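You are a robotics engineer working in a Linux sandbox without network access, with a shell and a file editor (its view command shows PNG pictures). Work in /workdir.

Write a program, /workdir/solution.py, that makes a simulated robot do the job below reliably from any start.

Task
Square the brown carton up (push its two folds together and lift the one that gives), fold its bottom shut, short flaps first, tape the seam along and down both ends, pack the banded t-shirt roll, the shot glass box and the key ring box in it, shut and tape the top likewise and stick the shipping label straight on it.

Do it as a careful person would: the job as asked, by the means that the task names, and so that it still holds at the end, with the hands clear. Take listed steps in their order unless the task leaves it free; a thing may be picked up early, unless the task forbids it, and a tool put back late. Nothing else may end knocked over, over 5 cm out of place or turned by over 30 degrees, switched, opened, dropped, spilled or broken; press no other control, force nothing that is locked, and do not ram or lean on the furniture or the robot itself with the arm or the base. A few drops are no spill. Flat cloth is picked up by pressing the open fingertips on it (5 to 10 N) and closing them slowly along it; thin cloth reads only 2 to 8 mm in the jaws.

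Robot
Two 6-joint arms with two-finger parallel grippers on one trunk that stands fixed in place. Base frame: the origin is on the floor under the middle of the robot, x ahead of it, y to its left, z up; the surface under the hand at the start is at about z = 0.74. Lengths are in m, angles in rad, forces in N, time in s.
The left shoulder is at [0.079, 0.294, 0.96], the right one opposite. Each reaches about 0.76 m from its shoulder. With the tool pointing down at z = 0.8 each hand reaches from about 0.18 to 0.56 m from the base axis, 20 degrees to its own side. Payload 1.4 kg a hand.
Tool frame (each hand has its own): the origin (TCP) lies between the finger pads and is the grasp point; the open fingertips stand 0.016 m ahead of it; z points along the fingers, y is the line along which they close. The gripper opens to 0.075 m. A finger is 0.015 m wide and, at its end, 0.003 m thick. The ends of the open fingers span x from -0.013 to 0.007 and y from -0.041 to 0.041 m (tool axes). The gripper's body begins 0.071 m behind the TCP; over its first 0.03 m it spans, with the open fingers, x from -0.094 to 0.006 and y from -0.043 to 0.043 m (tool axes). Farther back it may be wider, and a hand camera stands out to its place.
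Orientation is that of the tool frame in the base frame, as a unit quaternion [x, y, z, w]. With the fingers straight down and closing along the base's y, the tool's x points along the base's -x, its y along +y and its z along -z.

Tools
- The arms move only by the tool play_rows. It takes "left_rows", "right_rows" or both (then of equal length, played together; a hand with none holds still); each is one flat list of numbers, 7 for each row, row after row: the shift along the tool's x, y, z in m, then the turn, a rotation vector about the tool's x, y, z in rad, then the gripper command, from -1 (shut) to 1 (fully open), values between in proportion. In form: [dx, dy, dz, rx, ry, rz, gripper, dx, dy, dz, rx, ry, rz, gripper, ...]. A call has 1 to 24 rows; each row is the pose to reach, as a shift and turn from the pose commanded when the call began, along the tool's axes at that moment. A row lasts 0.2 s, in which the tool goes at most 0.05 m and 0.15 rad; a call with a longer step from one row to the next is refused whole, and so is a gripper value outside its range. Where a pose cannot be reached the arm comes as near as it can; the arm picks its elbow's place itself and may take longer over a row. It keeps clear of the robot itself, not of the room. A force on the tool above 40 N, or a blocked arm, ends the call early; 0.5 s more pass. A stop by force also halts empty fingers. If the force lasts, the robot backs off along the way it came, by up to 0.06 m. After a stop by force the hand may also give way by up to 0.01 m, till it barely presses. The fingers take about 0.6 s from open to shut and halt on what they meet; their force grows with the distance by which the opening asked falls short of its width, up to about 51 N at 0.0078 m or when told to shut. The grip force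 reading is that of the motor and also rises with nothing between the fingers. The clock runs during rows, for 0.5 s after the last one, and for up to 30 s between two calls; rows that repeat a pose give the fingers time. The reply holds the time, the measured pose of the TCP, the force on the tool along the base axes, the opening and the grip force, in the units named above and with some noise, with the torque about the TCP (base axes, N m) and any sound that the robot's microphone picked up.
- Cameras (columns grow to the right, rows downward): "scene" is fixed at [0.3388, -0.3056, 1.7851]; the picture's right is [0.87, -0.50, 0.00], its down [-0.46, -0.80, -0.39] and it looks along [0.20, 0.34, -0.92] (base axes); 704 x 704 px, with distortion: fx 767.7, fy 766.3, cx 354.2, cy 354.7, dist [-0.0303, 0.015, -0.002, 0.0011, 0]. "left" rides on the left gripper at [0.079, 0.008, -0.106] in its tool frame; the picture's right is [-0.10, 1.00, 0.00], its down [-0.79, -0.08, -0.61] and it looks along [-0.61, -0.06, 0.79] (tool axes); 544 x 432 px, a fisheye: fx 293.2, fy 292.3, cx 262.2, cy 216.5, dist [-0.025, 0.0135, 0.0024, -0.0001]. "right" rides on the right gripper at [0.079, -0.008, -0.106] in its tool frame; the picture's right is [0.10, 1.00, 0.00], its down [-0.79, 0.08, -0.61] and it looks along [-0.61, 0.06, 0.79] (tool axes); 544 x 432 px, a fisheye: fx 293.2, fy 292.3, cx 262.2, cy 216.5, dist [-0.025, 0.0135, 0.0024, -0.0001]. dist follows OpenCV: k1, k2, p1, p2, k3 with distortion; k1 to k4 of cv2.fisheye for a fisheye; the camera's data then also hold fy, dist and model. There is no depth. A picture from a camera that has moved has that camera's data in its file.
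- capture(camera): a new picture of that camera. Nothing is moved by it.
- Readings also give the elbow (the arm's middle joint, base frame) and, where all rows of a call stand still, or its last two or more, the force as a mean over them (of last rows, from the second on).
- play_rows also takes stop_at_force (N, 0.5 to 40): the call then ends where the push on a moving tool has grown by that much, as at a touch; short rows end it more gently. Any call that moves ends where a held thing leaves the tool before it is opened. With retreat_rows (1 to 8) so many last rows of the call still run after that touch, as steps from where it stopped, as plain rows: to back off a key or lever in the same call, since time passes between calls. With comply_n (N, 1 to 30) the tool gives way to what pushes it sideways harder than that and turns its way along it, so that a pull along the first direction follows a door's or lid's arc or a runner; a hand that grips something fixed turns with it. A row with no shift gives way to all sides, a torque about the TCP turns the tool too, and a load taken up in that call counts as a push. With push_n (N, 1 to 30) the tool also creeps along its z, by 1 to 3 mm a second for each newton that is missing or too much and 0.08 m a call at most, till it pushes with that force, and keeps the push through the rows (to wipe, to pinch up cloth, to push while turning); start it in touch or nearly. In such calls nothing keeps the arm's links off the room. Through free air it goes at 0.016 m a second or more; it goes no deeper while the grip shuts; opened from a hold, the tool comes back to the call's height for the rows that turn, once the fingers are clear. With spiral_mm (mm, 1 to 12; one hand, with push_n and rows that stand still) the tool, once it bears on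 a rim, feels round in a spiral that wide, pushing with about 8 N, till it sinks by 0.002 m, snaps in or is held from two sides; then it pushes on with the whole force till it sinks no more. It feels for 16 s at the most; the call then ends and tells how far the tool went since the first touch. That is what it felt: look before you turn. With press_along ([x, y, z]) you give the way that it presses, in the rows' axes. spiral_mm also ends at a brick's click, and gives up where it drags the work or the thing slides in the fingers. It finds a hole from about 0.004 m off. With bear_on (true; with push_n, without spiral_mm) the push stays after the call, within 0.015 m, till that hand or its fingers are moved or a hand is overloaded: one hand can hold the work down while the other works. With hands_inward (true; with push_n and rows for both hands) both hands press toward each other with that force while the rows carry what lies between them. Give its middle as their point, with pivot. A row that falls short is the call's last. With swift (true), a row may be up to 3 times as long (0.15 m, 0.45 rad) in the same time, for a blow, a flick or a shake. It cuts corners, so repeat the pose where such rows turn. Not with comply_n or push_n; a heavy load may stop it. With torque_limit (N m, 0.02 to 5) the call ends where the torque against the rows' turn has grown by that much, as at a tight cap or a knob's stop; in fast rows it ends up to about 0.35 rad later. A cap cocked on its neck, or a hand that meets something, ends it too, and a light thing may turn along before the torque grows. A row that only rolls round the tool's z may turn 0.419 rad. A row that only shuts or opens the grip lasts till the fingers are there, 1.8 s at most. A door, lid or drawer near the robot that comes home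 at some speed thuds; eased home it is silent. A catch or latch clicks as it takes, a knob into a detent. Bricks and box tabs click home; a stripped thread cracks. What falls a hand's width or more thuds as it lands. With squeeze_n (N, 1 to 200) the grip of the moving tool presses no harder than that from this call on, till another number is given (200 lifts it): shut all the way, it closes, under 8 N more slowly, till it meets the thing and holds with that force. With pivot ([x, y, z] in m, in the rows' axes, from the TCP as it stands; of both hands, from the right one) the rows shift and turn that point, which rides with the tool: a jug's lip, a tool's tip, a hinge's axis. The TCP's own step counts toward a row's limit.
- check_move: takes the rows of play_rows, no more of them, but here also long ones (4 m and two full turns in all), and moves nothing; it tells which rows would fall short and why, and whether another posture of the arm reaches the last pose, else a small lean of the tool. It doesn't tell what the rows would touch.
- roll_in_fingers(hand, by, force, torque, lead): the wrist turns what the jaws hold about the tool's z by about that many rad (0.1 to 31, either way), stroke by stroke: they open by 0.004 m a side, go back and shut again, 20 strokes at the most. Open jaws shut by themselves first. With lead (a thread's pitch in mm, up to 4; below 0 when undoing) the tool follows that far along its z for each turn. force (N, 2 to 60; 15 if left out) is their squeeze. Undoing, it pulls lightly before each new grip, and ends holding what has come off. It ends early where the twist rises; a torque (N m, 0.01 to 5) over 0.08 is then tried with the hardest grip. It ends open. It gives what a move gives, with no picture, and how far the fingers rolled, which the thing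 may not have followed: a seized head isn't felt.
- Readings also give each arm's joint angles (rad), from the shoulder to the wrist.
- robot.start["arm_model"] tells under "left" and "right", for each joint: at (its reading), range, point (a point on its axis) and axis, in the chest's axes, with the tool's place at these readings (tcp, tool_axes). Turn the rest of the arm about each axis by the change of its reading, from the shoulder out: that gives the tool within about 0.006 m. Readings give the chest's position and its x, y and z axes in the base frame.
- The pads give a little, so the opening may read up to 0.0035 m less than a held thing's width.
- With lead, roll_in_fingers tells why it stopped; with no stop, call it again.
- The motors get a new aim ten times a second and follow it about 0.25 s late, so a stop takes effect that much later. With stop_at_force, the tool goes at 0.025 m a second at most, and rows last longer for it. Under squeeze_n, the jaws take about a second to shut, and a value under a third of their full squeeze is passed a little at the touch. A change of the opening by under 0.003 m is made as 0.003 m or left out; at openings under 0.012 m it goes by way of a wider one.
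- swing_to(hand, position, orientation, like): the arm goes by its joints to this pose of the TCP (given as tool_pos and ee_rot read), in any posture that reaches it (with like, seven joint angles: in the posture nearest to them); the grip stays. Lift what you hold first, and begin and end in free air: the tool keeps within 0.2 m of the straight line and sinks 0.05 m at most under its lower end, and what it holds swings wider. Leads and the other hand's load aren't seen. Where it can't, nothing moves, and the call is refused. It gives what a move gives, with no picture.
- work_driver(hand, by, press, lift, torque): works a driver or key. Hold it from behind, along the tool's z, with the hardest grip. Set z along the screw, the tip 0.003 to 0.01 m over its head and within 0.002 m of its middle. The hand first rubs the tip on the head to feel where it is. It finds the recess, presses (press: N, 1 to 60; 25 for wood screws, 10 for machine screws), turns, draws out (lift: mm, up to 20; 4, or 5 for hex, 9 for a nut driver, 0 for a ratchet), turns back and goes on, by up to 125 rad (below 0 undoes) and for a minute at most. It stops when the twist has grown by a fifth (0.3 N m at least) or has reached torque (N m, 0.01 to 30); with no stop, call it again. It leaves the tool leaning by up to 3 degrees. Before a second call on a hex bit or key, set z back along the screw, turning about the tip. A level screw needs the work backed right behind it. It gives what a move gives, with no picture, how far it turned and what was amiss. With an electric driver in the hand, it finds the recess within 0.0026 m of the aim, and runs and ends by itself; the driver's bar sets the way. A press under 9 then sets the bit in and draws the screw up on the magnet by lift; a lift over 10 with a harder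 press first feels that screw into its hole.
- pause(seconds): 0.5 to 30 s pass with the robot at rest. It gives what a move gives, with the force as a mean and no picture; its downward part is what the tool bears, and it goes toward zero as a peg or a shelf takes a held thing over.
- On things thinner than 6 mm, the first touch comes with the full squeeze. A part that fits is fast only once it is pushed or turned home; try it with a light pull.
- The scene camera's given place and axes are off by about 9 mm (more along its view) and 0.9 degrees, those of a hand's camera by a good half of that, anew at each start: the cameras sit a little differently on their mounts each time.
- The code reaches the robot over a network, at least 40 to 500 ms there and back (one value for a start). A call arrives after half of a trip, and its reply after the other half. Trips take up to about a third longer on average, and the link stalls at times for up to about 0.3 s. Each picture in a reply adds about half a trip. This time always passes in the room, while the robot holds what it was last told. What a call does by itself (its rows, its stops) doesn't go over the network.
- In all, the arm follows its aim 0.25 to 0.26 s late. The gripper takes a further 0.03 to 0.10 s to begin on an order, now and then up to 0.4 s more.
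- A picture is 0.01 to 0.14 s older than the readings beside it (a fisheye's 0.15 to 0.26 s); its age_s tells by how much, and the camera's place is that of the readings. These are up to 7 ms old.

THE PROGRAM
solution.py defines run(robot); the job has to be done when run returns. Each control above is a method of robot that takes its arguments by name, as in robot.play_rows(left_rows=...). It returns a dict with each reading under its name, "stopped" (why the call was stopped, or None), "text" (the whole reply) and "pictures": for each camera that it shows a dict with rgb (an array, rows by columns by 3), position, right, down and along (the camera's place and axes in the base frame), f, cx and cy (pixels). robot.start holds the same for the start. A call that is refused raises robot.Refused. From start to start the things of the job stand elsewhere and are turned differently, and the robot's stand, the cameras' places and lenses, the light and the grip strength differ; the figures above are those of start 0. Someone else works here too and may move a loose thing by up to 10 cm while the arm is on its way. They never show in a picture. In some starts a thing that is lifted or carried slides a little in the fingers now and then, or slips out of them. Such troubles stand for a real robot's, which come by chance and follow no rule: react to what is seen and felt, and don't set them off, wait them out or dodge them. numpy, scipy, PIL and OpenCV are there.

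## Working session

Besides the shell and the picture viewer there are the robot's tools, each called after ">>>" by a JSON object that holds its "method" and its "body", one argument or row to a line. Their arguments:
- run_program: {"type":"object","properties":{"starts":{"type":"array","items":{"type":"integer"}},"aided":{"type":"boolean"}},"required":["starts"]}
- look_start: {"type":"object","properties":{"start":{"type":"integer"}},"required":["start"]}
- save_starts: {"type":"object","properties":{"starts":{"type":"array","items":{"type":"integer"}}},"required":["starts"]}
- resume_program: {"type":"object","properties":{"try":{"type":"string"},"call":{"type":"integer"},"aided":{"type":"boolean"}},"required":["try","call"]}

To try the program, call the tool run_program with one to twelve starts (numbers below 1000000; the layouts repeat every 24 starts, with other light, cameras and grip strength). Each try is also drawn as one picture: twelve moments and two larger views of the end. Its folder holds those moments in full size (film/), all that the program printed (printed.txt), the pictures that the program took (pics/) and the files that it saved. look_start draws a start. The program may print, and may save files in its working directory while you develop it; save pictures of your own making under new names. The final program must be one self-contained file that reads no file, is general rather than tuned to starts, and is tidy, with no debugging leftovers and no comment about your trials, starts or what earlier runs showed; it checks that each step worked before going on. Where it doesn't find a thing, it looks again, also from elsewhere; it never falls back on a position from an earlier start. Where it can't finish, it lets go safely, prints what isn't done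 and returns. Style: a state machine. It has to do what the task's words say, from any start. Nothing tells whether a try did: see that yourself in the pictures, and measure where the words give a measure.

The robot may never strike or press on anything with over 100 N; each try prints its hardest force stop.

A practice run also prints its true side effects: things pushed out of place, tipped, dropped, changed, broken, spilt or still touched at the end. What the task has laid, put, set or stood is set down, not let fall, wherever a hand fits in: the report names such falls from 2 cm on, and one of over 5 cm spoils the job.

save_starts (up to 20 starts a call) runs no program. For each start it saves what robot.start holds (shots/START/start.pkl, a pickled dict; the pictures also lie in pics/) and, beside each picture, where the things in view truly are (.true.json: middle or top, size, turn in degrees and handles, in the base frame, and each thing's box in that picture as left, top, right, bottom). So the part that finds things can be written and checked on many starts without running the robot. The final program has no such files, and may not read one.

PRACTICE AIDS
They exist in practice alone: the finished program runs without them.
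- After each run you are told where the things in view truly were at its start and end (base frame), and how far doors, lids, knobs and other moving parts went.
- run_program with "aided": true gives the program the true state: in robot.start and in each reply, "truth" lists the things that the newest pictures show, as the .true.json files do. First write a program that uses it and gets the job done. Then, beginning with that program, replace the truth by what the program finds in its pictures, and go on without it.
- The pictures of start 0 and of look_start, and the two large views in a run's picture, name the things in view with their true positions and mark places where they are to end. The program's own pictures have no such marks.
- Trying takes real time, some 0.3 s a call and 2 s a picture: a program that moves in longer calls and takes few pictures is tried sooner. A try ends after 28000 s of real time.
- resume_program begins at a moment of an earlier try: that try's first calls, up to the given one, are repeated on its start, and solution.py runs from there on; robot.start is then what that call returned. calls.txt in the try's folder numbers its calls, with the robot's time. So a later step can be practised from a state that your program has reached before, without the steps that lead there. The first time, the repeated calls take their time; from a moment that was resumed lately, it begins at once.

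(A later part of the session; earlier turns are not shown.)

```bash
cd /workdir; cat src/7_bench.py; grep -n "== tape #255" -A32 runs/129_start328/log.txt
```

```text
# ------------------------------------------------------------------------------------------------ looking and handling

Held = namedtuple("Held", "name grip home")
WHOLE_TABLE = grid(np.linspace(0.22, 0.72, 11), np.linspace(-0.42, 0.52, 19), [TABLE + 0.02])
LOOKOUTS = grid((0.32, 0.46, 0.6), (-0.36, -0.18, 0, 0.18, 0.36), [TABLE + 0.02])


def aside_pose(arm, azimuth):
    """A hand drawn in near its shoulder, swung outward by the azimuth."""
    axes = rot(UP, arm.side * azimuth)
    return pose(arm.base + axes @ [0.24, 0, 0.04], axes @ axes_zx([0.3, 0, -1], -X))


def carried(name, grip):
    """The load of a thing that is held by the given grip."""
    back = inv(grip)
    if name == GUN:
        balls = np.column_stack([apply(back, GUN_BALLS[:, :3]), GUN_BALLS[:, 3]])
        return Load(balls, GUN_WEIGHT, apply(back, GUN_MIDDLE), apply(back, ROLLER))
    length, width, height = GOODS[name].size
    centres = apply(back, grid([(width - length) / 2, 0, (length - width) / 2], [0], [height / 2]))
    return Load(np.column_stack([centres, [0.03] * 3]), 1.0, centres[1])


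def jaws_for(name):
    return 0.06 if name == GUN else GOODS[name].size[1] + 0.02


class Bench:
    """What is known of the things on the table, and the ways to find them, take them and put them down."""

    def __init__(self, robot):
        self.rig = Rig(robot)
        self.eyes = Eyes(self.rig)
        self.arms = self.left, self.right = self.rig.arms
        self.carton, self.places, self.clutter, self.view = None, {}, np.zeros(MAP_SHAPE), None

    def room(self, *skip):
        skip += tuple(arm.held.name for arm in self.arms if arm.held)
        boxes = [b for name, T in self.places.items() if name not in skip for b in thing_boxes(name, T)]
        return Room(boxes + (self.carton.boxes() if self.carton and CARTON not in skip else []), self.clutter)

    def travel(self, arm, goal, width=None, margin=0.02):
        arm.travel(goal, self.room(), width, margin)

    def rest(self, arm, azimuth=0):
        if not near(arm.goal, aside_pose(arm, azimuth), 0.02, 8):
            self.travel(arm, aside_pose(arm, azimuth), margin=0.015)

    def swing_out(self, arm, points=WHOLE_TABLE, liked=55, allowed=0.0):
        """Rests an arm where it hides the least of the points from the scene camera."""
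        def cost(azimuth):
            return max(self.eyes.hidden(points, arm, aside_pose(arm, azimuth)), allowed) + 0.0002 * abs(azimuth - liked)

        self.rest(arm, min((a for a in (-15, 0, 20, 40, 55, 70, 85, 100, 115) if a > liked - 20), key=cost))

    def clear_view(self, points, arms, allowed=0.03):
        for arm in arms:
            if self.eyes.hidden(points, arm) > allowed:
                self.swing_out(arm, points, 0, allowed)

    def peer(self, arm, target):
        """A picture of a place from a hand's camera."""
        def eye(turn, pitch, distance):
            way = heading(arm.bearing(target) + turn)
            along = way * cos(pitch) - UP * sin(pitch)
            return [tip(target - distance * along, axes_zx(along, -way - UP) @ rot(Y, 18), CAMERA_IN_TOOL)]

        options = itertools.product((0, -25, 25), (40, 55, 70, 85, 100), (0.25, 0.3, 0.35))
        best = choose(arm, eye, options, replace(self.room(), other_arm=arm.other.shape()), hand_balls(WIDE_OPEN),
                      lambda turn, pitch, distance: 0.002 * (abs(turn) + abs(pitch - 80)))
        self.travel(arm, eye(*best)[0], WIDE_OPEN)
        return self.eyes.hand(arm)

    def views(self, points, arms):
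        """Views of some points: from above, then with the arms swung right out, then from the hands' cameras."""
        if self.eyes.last.outside(points).mean() < 0.5:
            self.clear_view(points, arms)
            yield self.eyes.scene()
            for arm in arms:
                self.swing_out(arm, points)
            yield self.eyes.scene()
        middle = points.mean(0)
        lookouts = LOOKOUTS[np.argsort(np.linalg.norm(LOOKOUTS - middle, axis=1))]
        for arm in sorted(arms, key=lambda arm: -arm.side * middle[1]):
            for spot in (middle, *lookouts[arm.side * lookouts[:, 1] >= 0]):
                with suppress(Trouble):
                    yield self.peer(arm, spot)
            self.rest(arm, 20)

    def search(self, what, finder, points, arms=None):
        for view in self.views(points, self.arms if arms is None else arms):
            found = finder(view)
            if found is not None:
                self.view = view
                return found
        raise Trouble(f"the {what} is not to be seen")

    def find(self, name, arms=None):
        """Finds a loose thing afresh, near where it was last seen."""
        was = self.places[name]
        points = np.vstack([box_points(b, 3) for b in thing_boxes(name, was)])
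        self.places[name] = self.search(name, lambda view: find_thing(view, name, was), points, arms)
        return self.places[name]

    def find_carton(self, arms=None, finder=None):
        guess = self.carton
        points = np.vstack([box_points(b, 3) for b in guess.boxes()])
        self.carton = self.search(CARTON, lambda view: (finder or find_carton)(view, guess), points, arms)
        return self.carton

    def approach(self, name, arm, pose_for, width, arms=None):
        """Brings a hand to the pose that `pose_for` gives for a thing's place, and makes sure that the thing is still there."""
        for _ in range(3):
            place = self.places[name]
            self.travel(arm, pose_for(place), width, 0.015)
            if still_there(self.eyes.hand(arm), name, place) or still_there(self.eyes.scene(), name, place):
                return place
            if near(self.find(name, arms), place, 0.005, 4):
                self.travel(arm, pose_for(place), width, 0.015)
                return place
        raise Trouble(f"the {name} does not stay in its place")

    def pick_up(self, name, arm, grip_for, arms=None):
        """Takes a thing from the table by the grip that `grip_for` gives for its place, and returns that grip."""
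        width, squeeze = (HANDLE_WIDTH, 200) if name == GUN else (GOODS[name].size[1], GOODS[name].squeeze)
        place = self.approach(name, arm, lambda T: backed(T @ grip_for(T), 0.065), jaws_for(name), arms)
        grip = grip_for(place)
        arm.move(place @ grip, step=0.02)
        if arm.at[2, 3] - arm.goal[2, 3] > 0.012 or abs(arm.grip(0, squeeze) - width) > 0.006:
            raise Trouble(f"the {name} is not in the jaws")
        arm.held, arm.load = Held(name, grip, place), carried(name, grip)
        arm.move(raised(place @ grip, 0.06), step=0.02)
        if arm.opening < width - 0.008:
            raise Trouble(f"the {name} has slipped out")
        return grip

    def set_down(self, arm, place):
        name, T = arm.held.name, place @ arm.held.grip
        self.travel(arm, raised(T, 0.05))
        arm.move(raised(T, 0.003), step=0.015)
        arm.load = Load()
        arm.move(raised(T, -0.002), hold=1)
        arm.grip(jaws_for(name))
        arm.held, self.places[name] = None, place
        arm.move(backed(T, 0.065))

    def draw_clear(self, arm):
        """After a setback: lets go of a flap, and draws the hand off whatever it touches."""
        if arm.held and arm.opening < 0.01:
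            name, grip, home = arm.held
            self.places[name], arm.held = level(*(arm.at @ inv(grip))[:2, 3], home[2, 3], yaw_of(home)), None
        arm.move(arm.at, ORIGIN)
        if arm.held:
            ways = [moved(arm.at, [0, arm.side * aside, 0.03]) for aside in (0.02, 0)]
        else:
            arm.load = Load()
            arm.grip(max(arm.opening, 0.035 if arm.pinching else 0.02))
            ways = [raised(backed(arm.at, back), up) for back, up in ((0.045, 0.015), (0.02, 0.035), (0, 0.04), (0.04, 0))]
        ways = [T for T in ways if arm.reach(T) > 0.03]
        if ways:
            arm.move(ways[0], step=0.015)

    def let_go(self):
        """Draws both hands clear and sets down what they hold."""
        for arm in self.arms:
            with suppress(Trouble):
                self.draw_clear(arm)
        for arm in self.arms:
            if arm.held:
                with suppress(Trouble):
                    self.rest(arm.other)
                with suppress(Trouble):
                    self.set_down(arm, arm.held.home)

    def free_spot(self, name, spots, liked, arm, grips, room):
        """The place for a thing, of the spots (x, y, yaw), that is clear and near the liked one, and where the hand can
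        take it by each kind of grip; `grips` lists for each kind the grips that would do."""
        outline = np.vstack([box_points(b, 4) for b in thing_boxes(name, pose())])
        places = np.array([level(x, y, liked[2, 3], yaw) for x, y, yaw in spots])
        points = outline @ np.swapaxes(places[:, :3, :3], 1, 2) + places[:, None, :3, 3]
        clear = np.minimum(room.distances(points).min((1, 2)), points[..., 0].min(1) - TABLE_EDGE + 0.015)
        cost = 12 * np.maximum(0.025 - clear, 0) + 0.06 * self.eyes.last.outside(points).any(1)
        cost += np.linalg.norm(spots[:, :2] - liked[:2, 3], axis=1) + 0.0005 * np.abs(wrapped(spots[:, 2] - yaw_of(liked)))
        best = np.argsort(cost)[:1500]
        best = best[clear[best] > 0.003]
        if not len(best):
            raise Trouble(f"there is no room for the {name}")
        tool = hand_balls(jaws_for(name))
        eases = np.min([np.max([ease(arm, places[best, None] @ [grip, raised(grip, 0.06), backed(grip, 0.065)], room, tool)
                                for grip in kind], 0) for kind in grips], 0)
        k = np.argmin(cost[best] + 3 * np.maximum(0.2 - eases, 0))
        note("spot", name, spots[best[k]], round(clear[best[k]], 3), round(eases[k], 2))
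        return places[best[k]]


75:== tape #255 t=753
76-  #258 left still_there tape gun 0.87 [ 2.8  2.1 -0.1]
77-  #263 gun_grip: roller off [  3.1  -1.6 -12.4]
78-top 0.0
79-  #266 gun_grip: roller off [  3.   -1.6 -13.1]
80-   >> #267 heard: rip
81-roller [-109.658  -43.051] 1
82-   >> #268 heard: rip, rip
83-  edge [29.941 11.93 ]
84-roller [-61.408  11.318] 3
85-   >> #271 heard: rip
86-  #272 gun_grip: roller off [  2.9  -2.  -12.2]
87-   >> #273 heard: rip, rip
88-   >> #274 heard: rip, rip
89-roller [59.289 11.678] 8
90-  #277 gun_grip: roller off [  2.6  -1.6 -12.2]
91-   >> #278 heard: rip
92-   >> #282 heard: rip
93-far edge 0.23
94-   >> #286 heard: rip
95-   >> #288 heard: rip
96-roller [121.167 -43.65 ] 12
97-sounds Counter({'rip': 12})
98-   >> #290 heard: snap
99-   >> #291 heard: thud
100-   >> #291 stopped in row 7 (left hand): the held thing left the tool; the commanded pose is now the measured one
101-** TROUBLE tape #293 stopped in row 7 (left hand): the held thing left the tool; the commanded pose is now the measured one ['tape:2129', 'set_down:1368', 'travel:1272']
102-== close #299 t=843
103-  #301 scene find_carton c [0.424 0.023 0.865] yaw 26.9 up 1.00 shear 0 flaps [90. 90. 90. 90.] (0.2s)
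104-  #302 scene find_carton c [0.424 0.023 0.865] yaw 26.9 up 1.00 shear 0 flaps [90. 90. 90. 90.] (0.1s)
105-== shut_long #302 t=847
106-  #303 scene find_thing tape gun None (1.0s)
107-  #306 scene find_thing tape gun None (1.0s)
```

```bash
cd /workdir; ls runs/129_start328/pics | sed -n 1,200p | tr '\n' ' '; grep -n "^#\?29[0-3]\b" -A0 runs/129_start328/calls.txt | cut -c1-300; sed -n '/^#289/,/^#299/p' runs/129_start328/moves.txt | cut -c1-260 | head -40; cat dev/pic
```

```text
000_left.json 000_left.png 000_right.json 000_right.png 000_scene.json 000_scene.png 004_scene.json 004_scene.png 010_left.json 010_left.png 014_left.json 014_left.png 018_left.json 018_left.png 022_left.json 022_left.png 026_left.json 026_left.png 029_left.json 029_left.png 033_left.json 033_left.png 037_left.json 037_left.png 044_right.json 044_right.png 048_right.json 048_right.png 052_right.json 052_right.png 056_right.json 056_right.png 060_right.json 060_right.png 063_right.json 063_right.png 067_right.json 067_right.png 071_right.json 071_right.png 073_scene.json 073_scene.png 076_scene.json 076_scene.png 080_left.json 080_left.png 082_left.json 082_left.png 086_right.json 086_right.png 087_scene.json 087_scene.png 090_left.json 090_left.png 102_scene.json 102_scene.png 105_right.json 105_right.png 117_scene.json 117_scene.png 120_right.json 120_right.png 132_scene.json 132_scene.png 145_scene.json 145_scene.png 173_scene.json 173_scene.png 187_scene.json 187_scene.png 188_scene.json 188_scene.png 191_left.json 191_left.png 192_scene.json 192_scene.png 203_scene.json 203_scene.png 204_scene.json 204_scene.png 205_scene.json 205_scene.png 218_scene.json 218_scene.png 233_scene.json 233_scene.png 242_scene.json 242_scene.png 243_scene.json 243_scene.png 261_scene.json 261_scene.png 262_scene.json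 262_scene.png 263_scene.json 263_scene.png 264_scene.json 264_scene.png 276_scene.json 276_scene.png 287_scene.json 287_scene.png 296_scene.json 296_scene.png 299_left.json 299_left.png 304_left.json 304_left.png 307_left.json 307_left.png 314_left.json 314_left.png 319_left.json 319_left.png 344_scene.json 344_scene.png 345_scene.json 345_scene.png 346_scene.json 346_scene.png 349_scene.json 349_scene.png 352_left.json 352_left.png 354_left.json 354_left.png 356_left.json 356_left.png 358_left.json 358_left.png 360_left.json 360_left.png 362_left.json 362_left.png 364_left.json 364_left.png 366_left.json 366_left.png 368_left.json 368_left.png 370_left.json 370_left.png 375_right.json 375_right.png 377_right.json 377_right.png 379_right.json 379_right.png 381_right.json 381_right.png 383_right.json 383_right.png 385_right.json 385_right.png 387_right.json 387_right.png 389_right.json 389_right.png 391_scene.json 391_scene.png 401_scene.json 401_scene.png 409_scene.json 409_scene.png 410_scene.json 410_scene.png 411_scene.json 411_scene.png 414_scene.json 414_scene.png 417_left.json 417_left.png 419_left.json 419_left.png 421_left.json 421_left.png 423_left.json 423_left.png 425_left.json 425_left.png 427_left.json 427_left.png 429_left.json 429_left.png 431_left.json 431_left.png 433_left.json 433_left.png 435_left.json 435_left.png 440_right.json 440_right.png 442_right.json 442_right.png 444_right.json 444_right.png 446_right.json 446_right.png 448_right.json 448_right.png 290:290 829.0 s play_rows
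291:291 831.7 s play_rows
292:292 832.8 s swing_to
293:293 833.8 s swing_to
#289 tape 2124 l 13 at [ 618  123 1142] F [-12   2  -8] q [ 0.04  0.68  0.    1.03 -0.03  0.49  0.45] gap 0.0219 miss 9
#290 tape 2128 r 7 at [369 -13 972] F [4 2 0] q [ 0.68  0.22  0.    1.66  0.72  1.27 -0.41] gap 0.0697 miss 3
#291 tape 2129 l 19 at [658 185 989] F [ 0 -1  0] q [ 0.06  0.78  0.    1.    0.47  0.94 -0.49] gap 0.0 miss 238 STRAIN [   32   174    30   683   655 -1178] 227
#294 tape None l 1 at [ 671  181 1041] F [-3  1 -2] q [ 0.06  0.74  0.    0.98  0.38  0.93 -0.49] gap 0.0 miss 30
#295 tape None l 5 at [ 664  182 1018] F [0 1 0] q [ 0.06  0.75  0.    1.    0.42  0.94 -0.49] gap 0.02 miss 6
#296 tape None l 4 at [ 636  209 1050] F [ 6 -1  1] q [ 0.01  0.61  0.    1.09  0.48  0.9  -0.52] gap 0.02 miss 3
#297 tape None r 1 at [369 -13 973] F [-2 -2 -2] q [ 0.68  0.22  0.    1.66  0.72  1.27 -0.41] gap 0.0697 miss 0
#298 tape None r 5 at [370 -13 973] F [ 0  0 -1] q [ 0.68  0.22  0.    1.66  0.72  1.27 -0.41] gap 0.0697 miss 0
#299 tape None r 4 at [ 362  -39 1021] F [-3  0 -4] q [ 0.64  0.14  0.    1.56  0.91  1.25 -0.45] gap 0.0697 miss 4
#!/usr/bin/env python3
# pic run cols scale call... -> tmp/a.png ; scene pictures are cropped to the work area
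import sys
exec(open('/workdir/dev/lib.py').read())
run=sys.argv[1]; d=[x for x in glob.glob('/workdir/runs/%03d_*'%int(run.split(':')[0])) if ':' not in run or x.endswith('start'+run.split(':')[1])][0]
R={r['n']:r for r in records(d) if r['kind']=='view'}; ims=[]; sc=float(sys.argv[3])
for n in sys.argv[4:]:
    r=R[int(n)]; v=view_of(r); im=v.rgb
    if r['camera']=='scene':
        c=r['carton']; u=v.project(c[1][:3,3] if c else [0.42,0.03,0.8]).astype(int); h=int(globals().get('H',150))
        im=im[max(u[1]-h,0):u[1]+h,max(u[0]-h,0):u[0]+h]
    else: im=cv2.resize(im[::-1,::-1],None,fx=0.6,fy=0.6,interpolation=cv2.INTER_AREA)
    ims.append(label_im(cv2.resize(im,None,fx=sc,fy=sc,interpolation=cv2.INTER_CUBIC),n))
sheet('a',ims,int(sys.argv[2]),0.8)
```

View /workdir/runs/129_start328/film.png

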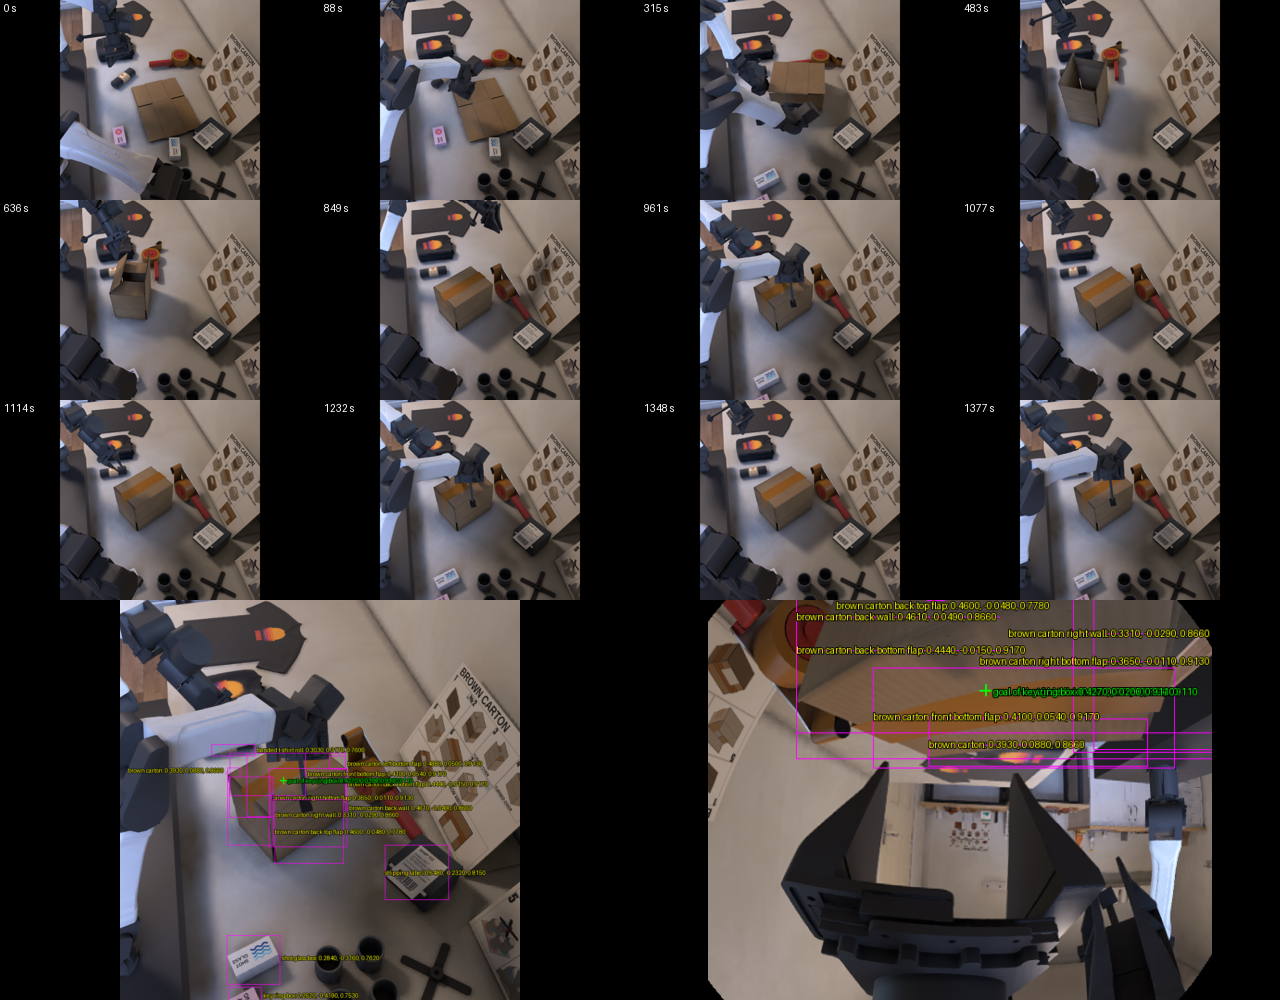

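```bash
cd /workdir; tail -25 runs/129_start328/printed.txt | cut -c1-400; for d in runs/129_*; do echo $d $(grep -h "^sounds" $d/log.txt | tr '\n' ' '); done; grep -h -A3 "^sounds" runs/129_start32[4-6]/log.txt | head -30
```

```text
tape: stopped in row 7 (left hand): the held thing left the tool; the commanded pose is now the measured one
tape: the left hand cannot reach
tape: the left hand cannot reach
tape: the left hand cannot reach
tape: the left hand cannot reach
Not done: fold and tape the bottom; pack the goods; fold and tape the top; put the tape gun back; stick the label on
runs/129_start324 sounds Counter({'rip': 14, 'snap': 1}) sounds Counter({'rip': 12, 'snap': 1})
runs/129_start325 sounds Counter({'rip': 12}) sounds Counter({'rip': 12, 'snap': 1})
runs/129_start326 sounds Counter({'rip': 12}) sounds Counter({'rip': 12, 'snap': 1})
runs/129_start327 sounds Counter({'rip': 12}) sounds Counter({'rip': 12, 'snap': 1})
runs/129_start328 sounds Counter({'rip': 12})
runs/129_start329 sounds Counter({'rip': 13, 'snap': 1}) sounds Counter({'rip': 12, 'snap': 1})
runs/129_start330 sounds Counter({'rip': 13}) sounds Counter({'rip': 13})
runs/129_start331 sounds Counter({'rip': 13}) sounds Counter({'rip': 12, 'snap': 1})
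runs/129_start332 sounds Counter({'rip': 12}) sounds Counter({'rip': 13, 'snap': 1})
runs/129_start333 sounds Counter({'rip': 13, 'snap': 1}) sounds Counter({'rip': 12, 'snap': 1})
runs/129_start334 sounds Counter({'rip': 15}) sounds Counter({'rip': 12, 'snap': 1})
runs/129_start335 sounds Counter({'rip': 12}) sounds Counter({'rip': 12, 'snap': 1})
sounds Counter({'rip': 14, 'snap': 1})
  #310 scene find_carton c [0.421 0.014 0.865] yaw 26.6 up 1.00 shear 0 flaps [90. 90. 90. 90.] (0.1s)
taped 1.0
== turn_over #310 t=707
--
sounds Counter({'rip': 12, 'snap': 1})
  #498 scene find_carton c [0.424 0.015 0.793] yaw 26.5 up 1.00 shear -0 flaps [90. 90. 90. 90.] (0.1s)
taped 1.0
== return_gun #498 t=1165
--
sounds Counter({'rip': 12})
   >> #277 heard: snap
  #284 scene find_carton c [0.423 0.002 0.865] yaw 27.6 up 1.00 shear 0 flaps [90. 90. 90. 90.] (0.1s)
taped 1.0
--
sounds Counter({'rip': 12, 'snap': 1})
  #477 scene find_carton c [0.424 0.016 0.793] yaw 27.8 up 1.00 shear 0 flaps [90. 90. 90. 90.] (0.2s)
taped 1.0
== return_gun #477 t=1248
--
sounds Counter({'rip': 12})
   >> #285 heard: snap
  #291 scene find_carton c [0.425 0.01  0.865] yaw 27.6 up 1.00 shear -0 flaps [90. 90. 90. 90.] (0.1s)
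taped 1.0
--
sounds Counter({'rip': 12, 'snap': 1})
  #493 scene find_carton c [0.425 0.009 0.793] yaw 28.2 up 1.00 shear -0 flaps [90. 90. 90. 90.] (0.1s)
taped 1.0
== return_gun #493 t=1068
```

```bash
cd /workdir; grep -l "held thing left" runs/1[0-2]*/log.txt | while read f; do echo $f; grep -h "TROUBLE.*held thing left\|TROUBLE.*slipped" $f | cut -c1-200; done; sed -n '/^#284/,/^#291/p' runs/129_start328/moves.txt | cut -c1-260
```

```text
runs/103_start5/log.txt
** TROUBLE pack #342 stopped in row 3 (left hand): the held thing left the tool; the commanded pose is now the measured one ['pack:2059', 'pick_up:1297', 'move:403']
runs/107_start218/log.txt
** TROUBLE fetch_gun #153 stopped in row 1 (left hand): the held thing left the tool; the commanded pose is now the measured one ['fetch_gun:1856', 'move_gun:1851', 'set_down:1318']
** TROUBLE fetch_gun #179 stopped in row 3 (left hand): the held thing left the tool; the commanded pose is now the measured one ['fetch_gun:1856', 'move_gun:1850', 'pick_up:1311']
runs/107_start220/log.txt
** TROUBLE tape #274 stopped in row 1 (left hand): the held thing left the tool; the commanded pose is now the measured one ['tape:2030', 'travel:1228', 'travel:434']
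** TROUBLE tape #304 stopped in row 3 (left hand): the held thing left the tool; the commanded pose is now the measured one ['tape:2028', 'pick_up:1311', 'move:404']
runs/107_start5/log.txt
** TROUBLE park #91 stopped in row 3 (right hand): the held thing left the tool; the commanded pose is now the measured one ['park:1665', 'pick_up:1311', 'move:404']
runs/112_start102/log.txt
** TROUBLE park #81 stopped in row 3 (right hand): the held thing left the tool; the commanded pose is now the measured one ['park:1685', 'pick_up:1328', 'move:404']
runs/113_start104/log.txt
** TROUBLE park #73 stopped in row 3 (right hand): the held thing left the tool; the commanded pose is now the measured one ['park:1691', 'pick_up:1334', 'move:404']
runs/113_start111/log.txt
** TROUBLE latch #211 stopped in row 13 (right hand): the held thing left the tool; the commanded pose is now the measured one ['latch:2021', '<genexpr>:2021', 'find_carton:1310']
runs/116_start117/log.txt
** TROUBLE park #77 stopped in row 1 (right hand): the held thing left the tool; the commanded pose is now the measured one ['park:1704', 'set_down:1351', 'travel:1255']
** TROUBLE park #93 stopped in row 3 (right hand): the held thing left the tool; the commanded pose is now the measured one ['park:1701', 'pick_up:1344', 'move:413']
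runs/119_start303/log.txt
** TROUBLE park #88 stopped in row 3 (right hand): the held thing left the tool; the commanded pose is now the measured one ['park:1709', 'pick_up:1346', 'move:413']
runs/119_start309/log.txt
** TROUBLE park #88 stopped in row 3 (right hand): the held thing left the tool; the commanded pose is now the measured one ['park:1709', 'pick_up:1346', 'move:413']
runs/127_start313/log.txt
** TROUBLE park #76 stopped in row 12 (left hand): the held thing left the tool; the commanded pose is now the measured one ['park:1720', 'put_aside:1711', 'set_down:1354']
** TROUBLE park #120 stopped in row 3 (right hand): the held thing left the tool; the commanded pose is now the measured one ['park:1720', 'put_aside:1708', 'pick_up:1347']
runs/127_start317/log.txt
** TROUBLE pack #327 stopped in row 5 (left hand): the held thing left the tool; the commanded pose is now the measured one ['pack:2191', 'travel:1258', 'travel:445']
runs/129_start328/log.txt
** TROUBLE tape #293 stopped in row 7 (left hand): the held thing left the tool; the commanded pose is now the measured one ['tape:2129', 'set_down:1368', 'travel:1272']
runs/129_start334/log.txt
** TROUBLE fetch_gun #158 stopped in row 3 (left hand): the held thing left the tool; the commanded pose is now the measured one ['fetch_gun:1922', 'move_gun:1916', 'pick_up:1361']
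#284 tape 2124 l 1 at [ 622  123 1082] F [-4  0  0] q [ 0.02  0.78  0.    1.15 -0.27  0.45  0.78] gap 0.0219 miss 5
#285 tape 2124 l 1 at [ 634  129 1060] F [-9  0 -5] q [ 0.01  0.83  0.    1.12 -0.26  0.46  0.72] gap 0.0219 miss 22
#286 tape 2124 l 6 at [ 634  126 1059] F [12  0 -3] q [ 0.02  0.85  0.    1.12 -0.3   0.45  0.77] gap 0.0219 miss 7 STRAIN [ 16 -14  -2  43 -81 131] 21
#287 tape 2124 l 3 at [ 633  126 1062] F [17  1 -6] q [ 0.02  0.84  0.    1.12 -0.3   0.46  0.78] gap 0.0219 miss 9 STRAIN [ 22 -40   3  62 -81 127] 30
#288 tape 2124 l 7 at [ 631  127 1028] F [ 5  2 -2] q [ 0.02  0.86  0.    1.22 -0.43  0.46  0.77] gap 0.0219 miss 2 STRAIN [ 22 -11   4  55 -80 112] 23
#289 tape 2124 l 13 at [ 618  123 1142] F [-12   2  -8] q [ 0.04  0.68  0.    1.03 -0.03  0.49  0.45] gap 0.0219 miss 9
#290 tape 2128 r 7 at [369 -13 972] F [4 2 0] q [ 0.68  0.22  0.    1.66  0.72  1.27 -0.41] gap 0.0697 miss 3
#291 tape 2129 l 19 at [658 185 989] F [ 0 -1  0] q [ 0.06  0.78  0.    1.    0.47  0.94 -0.49] gap 0.0 miss 238 STRAIN [   32   174    30   683   655 -1178] 227
```

```bash
cd /workdir; python3 - <<'E'
import cv2,numpy as np
d='runs/129_start328/pics/'
a=cv2.imread(d+'345_scene.png'); b=cv2.imread(d+'389_right.png'); c=cv2.imread(d+'287_scene.png')
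A=cv2.resize(a[180:480,380:680],None,fx=2,fy=2,interpolation=cv2.INTER_CUBIC)
B=cv2.resize(b[::-1,::-1],(756,600))
cv2.imwrite('tmp/a.png',np.hstack([A,B]))
E
grep -n "GUN\b" src/3_things.py src/5_eyes.py | head -30
```

```text
src/3_things.py:69:CARTON, GUN, LABEL = "carton", "tape gun", "label"
src/3_things.py:81:HEIGHTS = {GUN: GUN_HEIGHT, LABEL: LABEL_HEIGHT}
src/3_things.py:86:    if name == GUN:
src/5_eyes.py:109:    GUN: Look.painted(
src/5_eyes.py:116:LIKE_ENOUGH = {"shot glass box": 0.68, GUN: 0.8, LABEL: 0.85}
```

View /workdir/tmp/a.png

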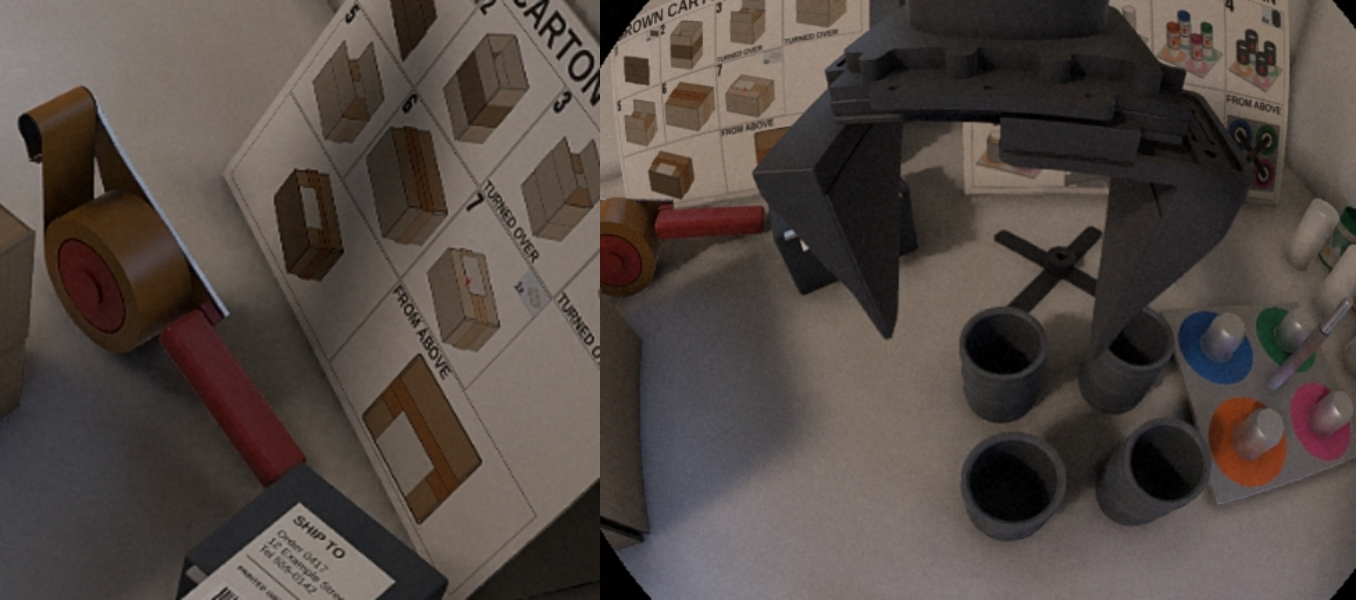

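```bash
cd /workdir; cat src/2_arms.py
```

```text
# -------------------------------------------------------------------------------------------------------------- arms

UPPER_ARM, FOREARM, FOREARM_BEND, WRIST = 0.264, np.hypot(0.245, 0.06), np.arctan2(0.06, 0.245), 0.074
WRIST_IN_TOOL = np.array([-0.044, 0.0, -0.1663])
FINGERTIP, CAMERA_IN_TOOL = np.array([0.0, 0.0, 0.016]), np.array([0.079, 0.0, -0.106])
DOWN = axes_zx(-UP, -X)
WIDE_OPEN = 0.075
JOINT_LOW = np.array([-2.583, -1.536, 0.035, -1.536, 0.035, -2.059])
JOINT_HIGH = np.array([3.019, 2.059, 3.054, 1.536, 3.107, 2.059])
JOINT_STIFFNESS = np.array([80.0, 80.0, 80.0, 10.0, 10.0, 10.0])
GUARDED_BALLS = np.array([[-0.044, 0, -0.125, 0.071], [-0.044, 0, -0.085, 0.042], [0.085, 0, -0.11, 0.032], [0, 0.018, 0, 0.036],
                          [0, -0.018, 0, 0.036], [-0.02, 0.037, -0.055, 0.03], [-0.02, -0.037, -0.055, 0.03]])
GUARDED_ELBOW = 0.035
STAND = [box(pose(), [-0.3, -0.8, 0.5], [0.16, 0.8, 0.84]), box(pose(), [-0.3, -0.2, 0.5], [0.06, 0.2, 1.5]),
         box(pose(), [0, 0.24, 0.8], [0.098, 0.36, 1.0]), box(pose(), [0, -0.36, 0.8], [0.098, -0.24, 1.0])]
CLUTTER_TOP, TABLE_EDGE = TABLE + 0.075, 0.2
MAP_CORNER, MAP_CELL, MAP_SHAPE = np.array([0.1, -0.75]), 0.005, (160, 300)
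NO_BALLS = np.zeros((0, 4))


def tip(place, axes, point=FINGERTIP):
    """The tool pose that has the given axes and puts a point of the tool, by default the shut fingertips, at a place."""
    return pose(np.asarray(place, float) - axes @ point, axes)


def hand_balls(opening):
    """The gripper as balls (x, y, z, radius) in the tool's frame."""
    w = opening / 2
    finger = np.array([[-0.003, w + 0.002, 0.006, 0.010], [-0.008, w + 0.004, -0.015, 0.014], [-0.028, w + 0.004, -0.018, 0.012],
                       [-0.012, w + 0.007, -0.045, 0.018], [-0.047, w + 0.007, -0.047, 0.018],
                       [-0.018, w + 0.007, -0.078, 0.024], [-0.070, w + 0.007, -0.078, 0.024]])
    body = [[-0.044, 0, -0.088, 0.042], [-0.044, 0, -0.125, 0.055], [0.035, 0, -0.118, 0.018], [0.085, 0, -0.11, 0.03]]
    return np.vstack([finger, finger * [1, -1, 1, 1], body])


class Links:
    """An arm's geometry. The offsets are what its joints truly stand beyond their readings; the shift moves its base."""

    def __init__(self, side, offsets=np.zeros(6), shift=ORIGIN):
        self.side, self.offsets, self.base = side, offsets, np.array([0.06, 0.3 * side, 0.96]) + shift

    def forward(self, q):
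        """The tool's poses and the places of shoulder, elbow, knuckle and wrist, for rows of joint readings."""
        s, q = self.side, q + self.offsets
        azimuth, pitch = -s * q[..., 0:1], q[..., 1:4].sum(-1, keepdims=True) - np.pi / 2
        yaw, roll = s * (q[..., 4:5] - np.pi / 2), -s * q[..., 5:6]
        out = np.concatenate([np.cos(azimuth), np.sin(azimuth), 0 * azimuth], -1)

        def leaning(angle):
            return np.sin(angle) * out + np.cos(angle) * UP

        shoulder = self.base + 0.02 * out
        elbow = shoulder + UPPER_ARM * leaning(q[..., 1:2])
        knuckle = elbow + FOREARM * leaning(q[..., 1:2] + q[..., 2:3] - FOREARM_BEND)
        wrist = knuckle + WRIST * leaning(pitch + np.pi / 2)
        z = np.cos(yaw) * leaning(pitch + np.pi / 2) + np.sin(yaw) * np.cross(UP, out)
        x = -np.cos(roll) * leaning(pitch) - np.sin(roll) * np.cross(z, leaning(pitch))
        T = np.zeros(q.shape[:-1] + (4, 4))
        T[..., :3, :3] = np.stack([x, np.cross(z, x), z], -1)
        T[..., :3, 3] = wrist - T[..., :3, :3] @ WRIST_IN_TOOL
        T[..., 3, 3] = 1
        return T, (shoulder, elbow, knuckle, wrist)

    def solve(self, T):
        """The joint readings for tool poses, and the room left to the nearest limit (rad; below 0 when out of reach)."""
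        s, T = self.side, np.asarray(T)
        x, z = T[..., :3, 0], T[..., :3, 2]
        wrist = T[..., :3, 3] + T[..., :3, :3] @ WRIST_IN_TOOL - self.base
        azimuth = np.arctan2(wrist[..., 1], wrist[..., 0])
        out = np.stack([np.cos(azimuth), np.sin(azimuth), 0 * azimuth], -1)
        yaw = np.arcsin(np.clip((z * np.cross(UP, out)).sum(-1), -1, 1))
        pitch = (np.arctan2(-z[..., 2], (z * out).sum(-1)) + 1.6) % (2 * np.pi) - 1.6
        under = -np.sin(pitch)[..., None] * out - np.cos(pitch)[..., None] * UP
        r, h = (wrist * out).sum(-1) - 0.02 - WRIST * np.cos(pitch), wrist[..., 2] + WRIST * np.sin(pitch)
        far = np.hypot(r, h)
        bend = np.arccos(np.clip((far ** 2 - UPPER_ARM ** 2 - FOREARM ** 2) / (2 * UPPER_ARM * FOREARM), -1, 1))
        lift = np.arctan2(r, h) - np.arctan2(FOREARM * np.sin(bend), UPPER_ARM + FOREARM * np.cos(bend))
        elbow = bend + FOREARM_BEND
        roll = np.arctan2((np.cross(under, x) * z).sum(-1), (under * x).sum(-1))
        q = np.stack([-s * azimuth, lift, elbow, pitch - lift - elbow + np.pi / 2, np.pi / 2 + s * yaw, -s * roll], -1) - self.offsets
        return q, np.minimum(np.minimum(q - JOINT_LOW, JOINT_HIGH - q).min(-1), 12 * (UPPER_ARM + FOREARM - far))

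    def true_pose(self, read):
        """Where the tool is when the robot reads it at a pose."""
        return self.forward(Links(self.side).solve(read)[0])[0]

    def balls(self, q, tool):
        """The centres and radii of the balls that stand for the arm: six up to the knuckle, knuckle, wrist, then the tool's."""
        T, (shoulder, elbow, knuckle, wrist) = self.forward(q)
        links = [(shoulder + elbow) / 2] + [elbow + t * (knuckle - elbow) for t in (0, 0.2, 0.4, 0.6, 0.8, 1)] + [wrist]
        held = tool[:, :3] @ np.swapaxes(T[..., :3, :3], -1, -2) + T[..., None, :3, 3]
        return np.concatenate([np.stack(links, -2), held], -2), np.array([0.05, 0.05, 0.04, 0.04, 0.04, 0.04, 0.06, 0.06, *tool[:, 3]])

    def reach(self, T):
        """The least room to the joints' limits (rad), to the robot's stand and from the camera to the table (0.1 for each cm)."""
        q, room = self.solve(T)
        centres = Links(self.side).balls(q, GUARDED_BALLS)[0][..., 6:, :]
        radii = np.array([0.04, 0.04, *GUARDED_BALLS[:, 3]])
        clear = [(box_distance(centres, b) - radii).min(-1) for b in STAND] + [centres[..., 4, 2] - radii[4] - TABLE]
        return np.minimum(room, 10 * np.min(clear, axis=0))

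    def bearing(self, place):
        return float(np.degrees(np.arctan2(place[1] - self.base[1], place[0] - self.base[0])))


@dataclass
class Room:
    """What an arm has to keep clear of: boxes, a map of the distances to the clutter on the table, and the other arm."""
    boxes: list
    clutter: np.ndarray
    other_arm: tuple = None

    def distances(self, points):
        """The distances of points from the clutter and from each box."""
        cell = np.clip(np.round((points[..., :2] - MAP_CORNER) / MAP_CELL).astype(int), 0, np.array(MAP_SHAPE) - 1)
        clutter = np.hypot(self.clutter[cell[..., 0], cell[..., 1]], np.maximum(points[..., 2] - CLUTTER_TOP, 0))
        return np.stack([clutter] + [box_distance(points, b) for b in self.boxes], -1)

    def clearances(self, arm, q, tool):
        """The least distances of an arm from the table (first), the stand, the things and the other arm."""
        centres, radii = arm.balls(q, tool)
        lower, sizes = centres[..., 4:, :], radii[4:]
        least = [(lower[..., 2] - sizes).min(-1) - TABLE] + [(box_distance(lower[..., 2:, :], b) - sizes[2:]).min(-1) for b in STAND]
        least += list(np.moveaxis((self.distances(lower) - sizes[:, None]).min(-2), -1, 0))
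        if self.other_arm is not None:
            others, other_radii = self.other_arm
            square = (centres ** 2).sum(-1)[..., None] + (others ** 2).sum(-1) - 2 * centres @ others.T
            least.append((np.sqrt(np.maximum(square, 0)) - radii[:, None] - other_radii).min((-1, -2)))
        return np.stack(least, -1)


def ease(arm, poses, room, tool):
    """The room that an arm has at the worst of its poses: to its limits (rad), or to the things (0.1 at a touch, 0.15 for each cm)."""
    clear = room.clearances(arm, arm.solve(poses)[0], tool)[..., 1 + len(STAND):].min((-1, -2))
    return np.minimum(arm.reach(poses).min(-1), 0.1 + 15 * clear)


def choose(arm, poses_for, options, room, tool, cost=lambda *option: 0.0):
    """The option whose poses are easiest, less its cost."""
    options = list(options)
    poses = np.array([poses_for(*option) for option in options])
    in_reach = arm.reach(poses).min(-1)
    score = np.minimum(ease(arm, poses, room, tool), 0.35) + 5 * np.minimum(in_reach - 0.05, 0)
    best = int(np.argmax(score - [cost(*option) for option in options]))
    if in_reach[best] < 0:
        raise Trouble(f"the {arm.name} hand cannot reach")
    return options[best]


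def find_way(arm, start, goal, tool, room, margin):
    """Rows of joint angles that lead from start to goal round the obstacles, and how far they cut into the margin."""
    ends = arm.solve([start, goal])[0]
    tight = np.minimum(room.clearances(arm, ends, tool), margin)
    end_balls = arm.balls(ends, tool)[0]
    t = np.linspace(0, 1, 12, endpoint=False)[:, None]

    def lay(vias):
        knots = [np.broadcast_to(ends[0], vias[:, 0].shape), *np.swapaxes(vias, 0, 1), np.broadcast_to(ends[1], vias[:, 0].shape)]
        return np.concatenate([a[:, None] + t * (b - a)[:, None] for a, b in zip(knots, knots[1:])] + [knots[-1][:, None]], 1)

    def judge(vias):
        q = lay(vias)
        centres = arm.balls(q, tool)[0]
        away = [np.linalg.norm(centres - balls, axis=-1).max(-1)[..., None] for balls in end_balls]
        wanted = np.minimum(margin, np.minimum(*[clear + 0.12 * d for clear, d in zip(tight, away)]))
        cut = np.maximum(wanted - room.clearances(arm, q, tool), 0).max(-1)
        outward = np.stack([np.cos(q[..., 0]), -arm.side * np.sin(q[..., 0])], -1)
        cut = np.maximum(cut, 0.07 - ((centres[..., 7, :2] - arm.base[:2]) * outward).sum(-1))
        steps = np.linalg.norm(np.diff(centres, axis=1), axis=-1).max(-1)
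        carried_high = 3 * (arm.load.weight > 0) * centres[..., -1, 2].max(1)
        return steps.sum(1) + 2 * (steps ** 2).sum(1) + carried_high + 60 * cut.max(1) + 10 * cut.sum(1), cut.max(1)

    def limited(vias):
        return np.clip(vias, np.maximum(JOINT_LOW + 0.06, [-9, -9, 0.55, -9, -9, -9]), JOINT_HIGH - 0.06)

    seeds = [[ends[0] + k / 4 * (ends[1] - ends[0]) for k in (1, 2, 3)]]
    for back, height in ((0.0, 0.05), (0.0, 0.12), (0.05, 0.03), (0.06, 0.1)):
        first, last = arm.solve([raised(backed(T, back), height) for T in (start, goal)])[0]
        seeds += [limited(np.array([first, (first + last) / 2 - [0, lift, 0, -lift, 0, 0], last])) for lift in (0, 0.3)]
    seeds, dice, found = np.array(seeds), np.random.default_rng(0), []
    costs, cuts = judge(seeds)
    for i in np.argsort(costs)[:3]:
        best, cost, cut = seeds[i], costs[i], cuts[i]
        for rounds in range(35):
            if cut < 0.002 and (i == 0 or rounds > 10):
                break
            noise = dice.choice([0.03, 0.08, 0.2, 0.5], (32, 1, 1)) * (dice.normal(size=(32, 1, 6)) + dice.normal(size=(32, 3, 6)))
            tries = limited(best + noise * (dice.random((32, 3, 1)) < 0.6))
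            new_costs, new_cuts = judge(tries)
            k = int(np.argmin(new_costs))
            if new_costs[k] < cost:
                best, cost, cut = tries[k], new_costs[k], new_cuts[k]
        found.append((cut, best))
        if cut < 0.3 * margin:
            break
    cut, best = min(found, key=lambda way: way[0])
    return lay(best[None])[0], cut


def thinned(poses, step=0.04, turn=7.5):
    """The same way in as few rows as the limits of a row allow."""
    fine = [poses[0]]
    for A, B in zip(poses, poses[1:]):
        d, a = apart(A, B)
        n = int(5 * max(d / step, a / turn)) + 1
        fine += [blend(A, B, (i + 1) / n) for i in range(n)]
    rows = [fine[0]]
    for T, following in zip(fine[1:], fine[2:]):
        if not near(rows[-1], following, step, turn):
            rows.append(T)
    return rows[1:] + [fine[-1]]


Load = namedtuple("Load", "balls weight middle point", defaults=(NO_BALLS, 0.0, FINGERTIP, FINGERTIP))
Load.__doc__ = "What a hand holds, in the tool's frame: its shape, weight, centre of mass and the point that does the pushing."


class Arm(Links):
    """An arm that is moved by true tool poses in the base frame, with its give under loads and pushes allowed for."""

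    def __init__(self, rig, name, side):
        super().__init__(side)
        self.rig, self.name, self.other, self.load, self.held = rig, name, None, Load(), None
        self.jaws, self.sent, self.goal, self.push = self.opening, self.read, self.at, ORIGIN

    def take_aim(self):
        """Gives the arm its aim as a pose rather than a step, since a stopped call leaves it unknown."""
        try:
            self.rig.last = self.rig.robot.swing_to(hand=self.name, position=self.sent[:3, 3].tolist(), like=list(self.rig.last[self.name + "_joint angles"]),
                                                    orientation=Rotation.from_matrix(self.sent[:3, :3]).as_quat().tolist())
        except self.rig.robot.Refused:
            self.sent, self.goal, self.push = self.read, self.at, ORIGIN

    def adopt(self, links):
        self.offsets, self.base = links.offsets, links.base
        self.goal = self.true_pose(self.sent)

    @property
    def read(self):
        last = self.rig.last
        return pose(last[self.name + "_tool_pos"], Rotation.from_quat(last[self.name + "_ee_rot"]).as_matrix())

    @property
    def at(self):
        return self.true_pose(self.read)

    @property
    def opening(self):
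        return self.rig.last[self.name + "_finger_gap"]

    @property
    def pinching(self):
        """Whether the shut jaws have card between them, and are not prised open by it."""
        return 0.0012 < self.opening < 0.014

    @property
    def miss(self):
        return apart(self.at, self.goal)[0]

    @property
    def tool(self):
        return np.vstack([hand_balls(max(self.opening, self.jaws)), self.load.balls])

    def shape(self, T=None):
        return self.balls(self.solve(self.at if T is None else T)[0], self.tool)

    def aim(self, T, push):
        """The pose to ask for so that the tool is at T while it bears its load and exerts the push."""
        q, load = self.solve(T)[0], self.load
        nearby = self.forward(q + np.vstack([np.zeros(6), 1e-5 * np.eye(6)]))[0]
        work = (nearby @ [*load.middle, 1])[:, 2] * load.weight + (nearby @ [*load.point, 1])[:, :3] @ push
        return Links(self.side).forward(q + (work[1:] - work[0]) / 1e-5 / JOINT_STIFFNESS)[0]

    def move(self, way, push=None, **options):
        self.rig.go({self: way}, push=None if push is None else {self: push}, **options)

    def grip(self, width, squeeze=200):
        """Sets the jaws and returns the opening that they come to. A springy thing may halt the call; it is then repeated."""
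        goal, self.jaws = self.goal, width
        try:
            self.move(goal, hold=4, squeeze_n=squeeze)
        except Trouble:
            self.move(goal, hold=3, squeeze_n=squeeze)
        return self.opening

    def settle(self, goal, rounds=1):
        """Takes out what friction and load have left between the tool and a place."""
        for _ in range(rounds):
            miss = goal[:3, 3] - self.at[:3, 3]
            if np.linalg.norm(miss) > 0.0015:
                self.move(moved(self.goal, np.clip(miss, -0.015, 0.015)), step=0.006)

    def travel(self, goal, room, width=None, margin=0.02):
        """Sets the jaws and goes to a pose through free air."""
        if self.reach(goal) < -0.02:
            raise Trouble(f"the {self.name} hand cannot reach")
        if width is not None and width != self.jaws:
            self.jaws = width
            self.move(self.goal, ORIGIN)
        centres, radii = self.other.shape()
        radii[1:4] += GUARDED_ELBOW
        q, cut = find_way(self, self.goal, goal, self.tool, replace(room, other_arm=(centres, radii)), margin)
        if cut > 0.8 * margin:
            raise Trouble(f"the {self.name} arm finds no free way")
        self.push = ORIGIN
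        self.rig.play({self: thinned([self.goal, *self.forward(q[1:-1])[0], goal]) + [goal]})


class Rig:
    """The link to the robot, which plays the moves of one arm or of both."""

    def __init__(self, robot):
        self.robot, self.last, self.sounds = robot, robot.start, []
        self.arms = left, right = Arm(self, "left", 1.0), Arm(self, "right", -1.0)
        left.other, right.other = right, left

    def play(self, paths, pushes=None, **options):
        """Plays equally long lists of poses, one for each arm that moves."""
        count = len(next(iter(paths.values())))
        pushes = pushes or {arm: [arm.push] * count for arm in paths}
        table, before = [], {arm: arm.sent for arm in paths}
        for k in range(count):
            aims = {arm: arm.aim(paths[arm][k], pushes[arm][k]) for arm in paths}
            n = int(max(max(d / 0.049, a / 8.45) for d, a in (apart(before[arm], aims[arm]) for arm in paths))) + 1
            table += [{arm: blend(before[arm], aims[arm], (i + 1) / n) for arm in paths} for i in range(n)]
            before = aims
        for part in np.array_split(np.arange(len(table)), -(-len(table) // 24)):
            rows = {}
            for arm in paths:
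                grip = np.clip(2 * arm.jaws / WIDE_OPEN - 1, -1, 1)
                steps = [inv(arm.sent) @ table[k][arm] for k in part]
                rows[arm.name + "_rows"] = [round(float(v), 6) for D in steps
                                            for v in (*D[:3, 3], *Rotation.from_matrix(D[:3, :3]).as_rotvec(), grip)]
            try:
                self.last = self.robot.play_rows(**rows, **options)
            except self.robot.Refused as refusal:
                raise Trouble(f"a move was refused: {refusal}") from None
            self.sounds += re.findall(r"\w+", " ".join(re.findall(r"heard: (.*)", self.last["text"])))
            for arm in paths:
                arm.sent, arm.goal, arm.push = table[part[-1]][arm], paths[arm][-1], pushes[arm][-1]
            if trouble := self.last["stopped"] or ("out of reach" in self.last["text"] and "a pose was out of reach"):
                for arm in paths:
                    arm.sent, arm.goal, arm.push = arm.aim(arm.at, ORIGIN), arm.at, ORIGIN
                for arm in self.arms:
                    arm.take_aim()
                raise Trouble(trouble)

    def go(self, ways, step=0.04, turn=8.0, hold=0, push=None, **options):
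        """Moves arms together through their poses, by at most `step` and `turn` a row, and adds `hold` rows at rest.

        `push` gives for an arm the force to exert at each of its poses, or one force for all; it stays until changed."""
        push = push or {}
        ways = {arm: np.reshape(ways.get(arm, arm.goal), (-1, 4, 4)) for arm in self.arms if arm in ways or arm in push}
        legs = max(len(way) for way in ways.values())
        ways = {arm: [arm.goal, *way, *[way[-1]] * (legs - len(way))] for arm, way in ways.items()}
        forces = {arm: [arm.push, *np.broadcast_to(push.get(arm, arm.push), (legs, 3))] for arm in ways}
        paths, pushes = {arm: [] for arm in ways}, {arm: [] for arm in ways}
        for k in range(legs):
            gaps = [apart(way[k], way[k + 1]) for way in ways.values()]
            change = max(np.linalg.norm(f[k + 1] - f[k]) for f in forces.values())
            n = max(1, int(np.ceil(max(change / 3, *(max(d / step, a / turn) for d, a in gaps)) - 1e-6)))
            shares = [(i + 1) / n for i in range(n)] + [1.0] * (hold if k == legs - 1 else 0)
            for arm, way in ways.items():
                paths[arm] += [blend(way[k], way[k + 1], t) for t in shares]
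                pushes[arm] += [forces[arm][k] + t * (forces[arm][k + 1] - forces[arm][k]) for t in shares]
        self.play(paths, pushes, **options)

    def picture(self, camera):
        return self.robot.capture(camera=camera)["pictures"][camera]
```

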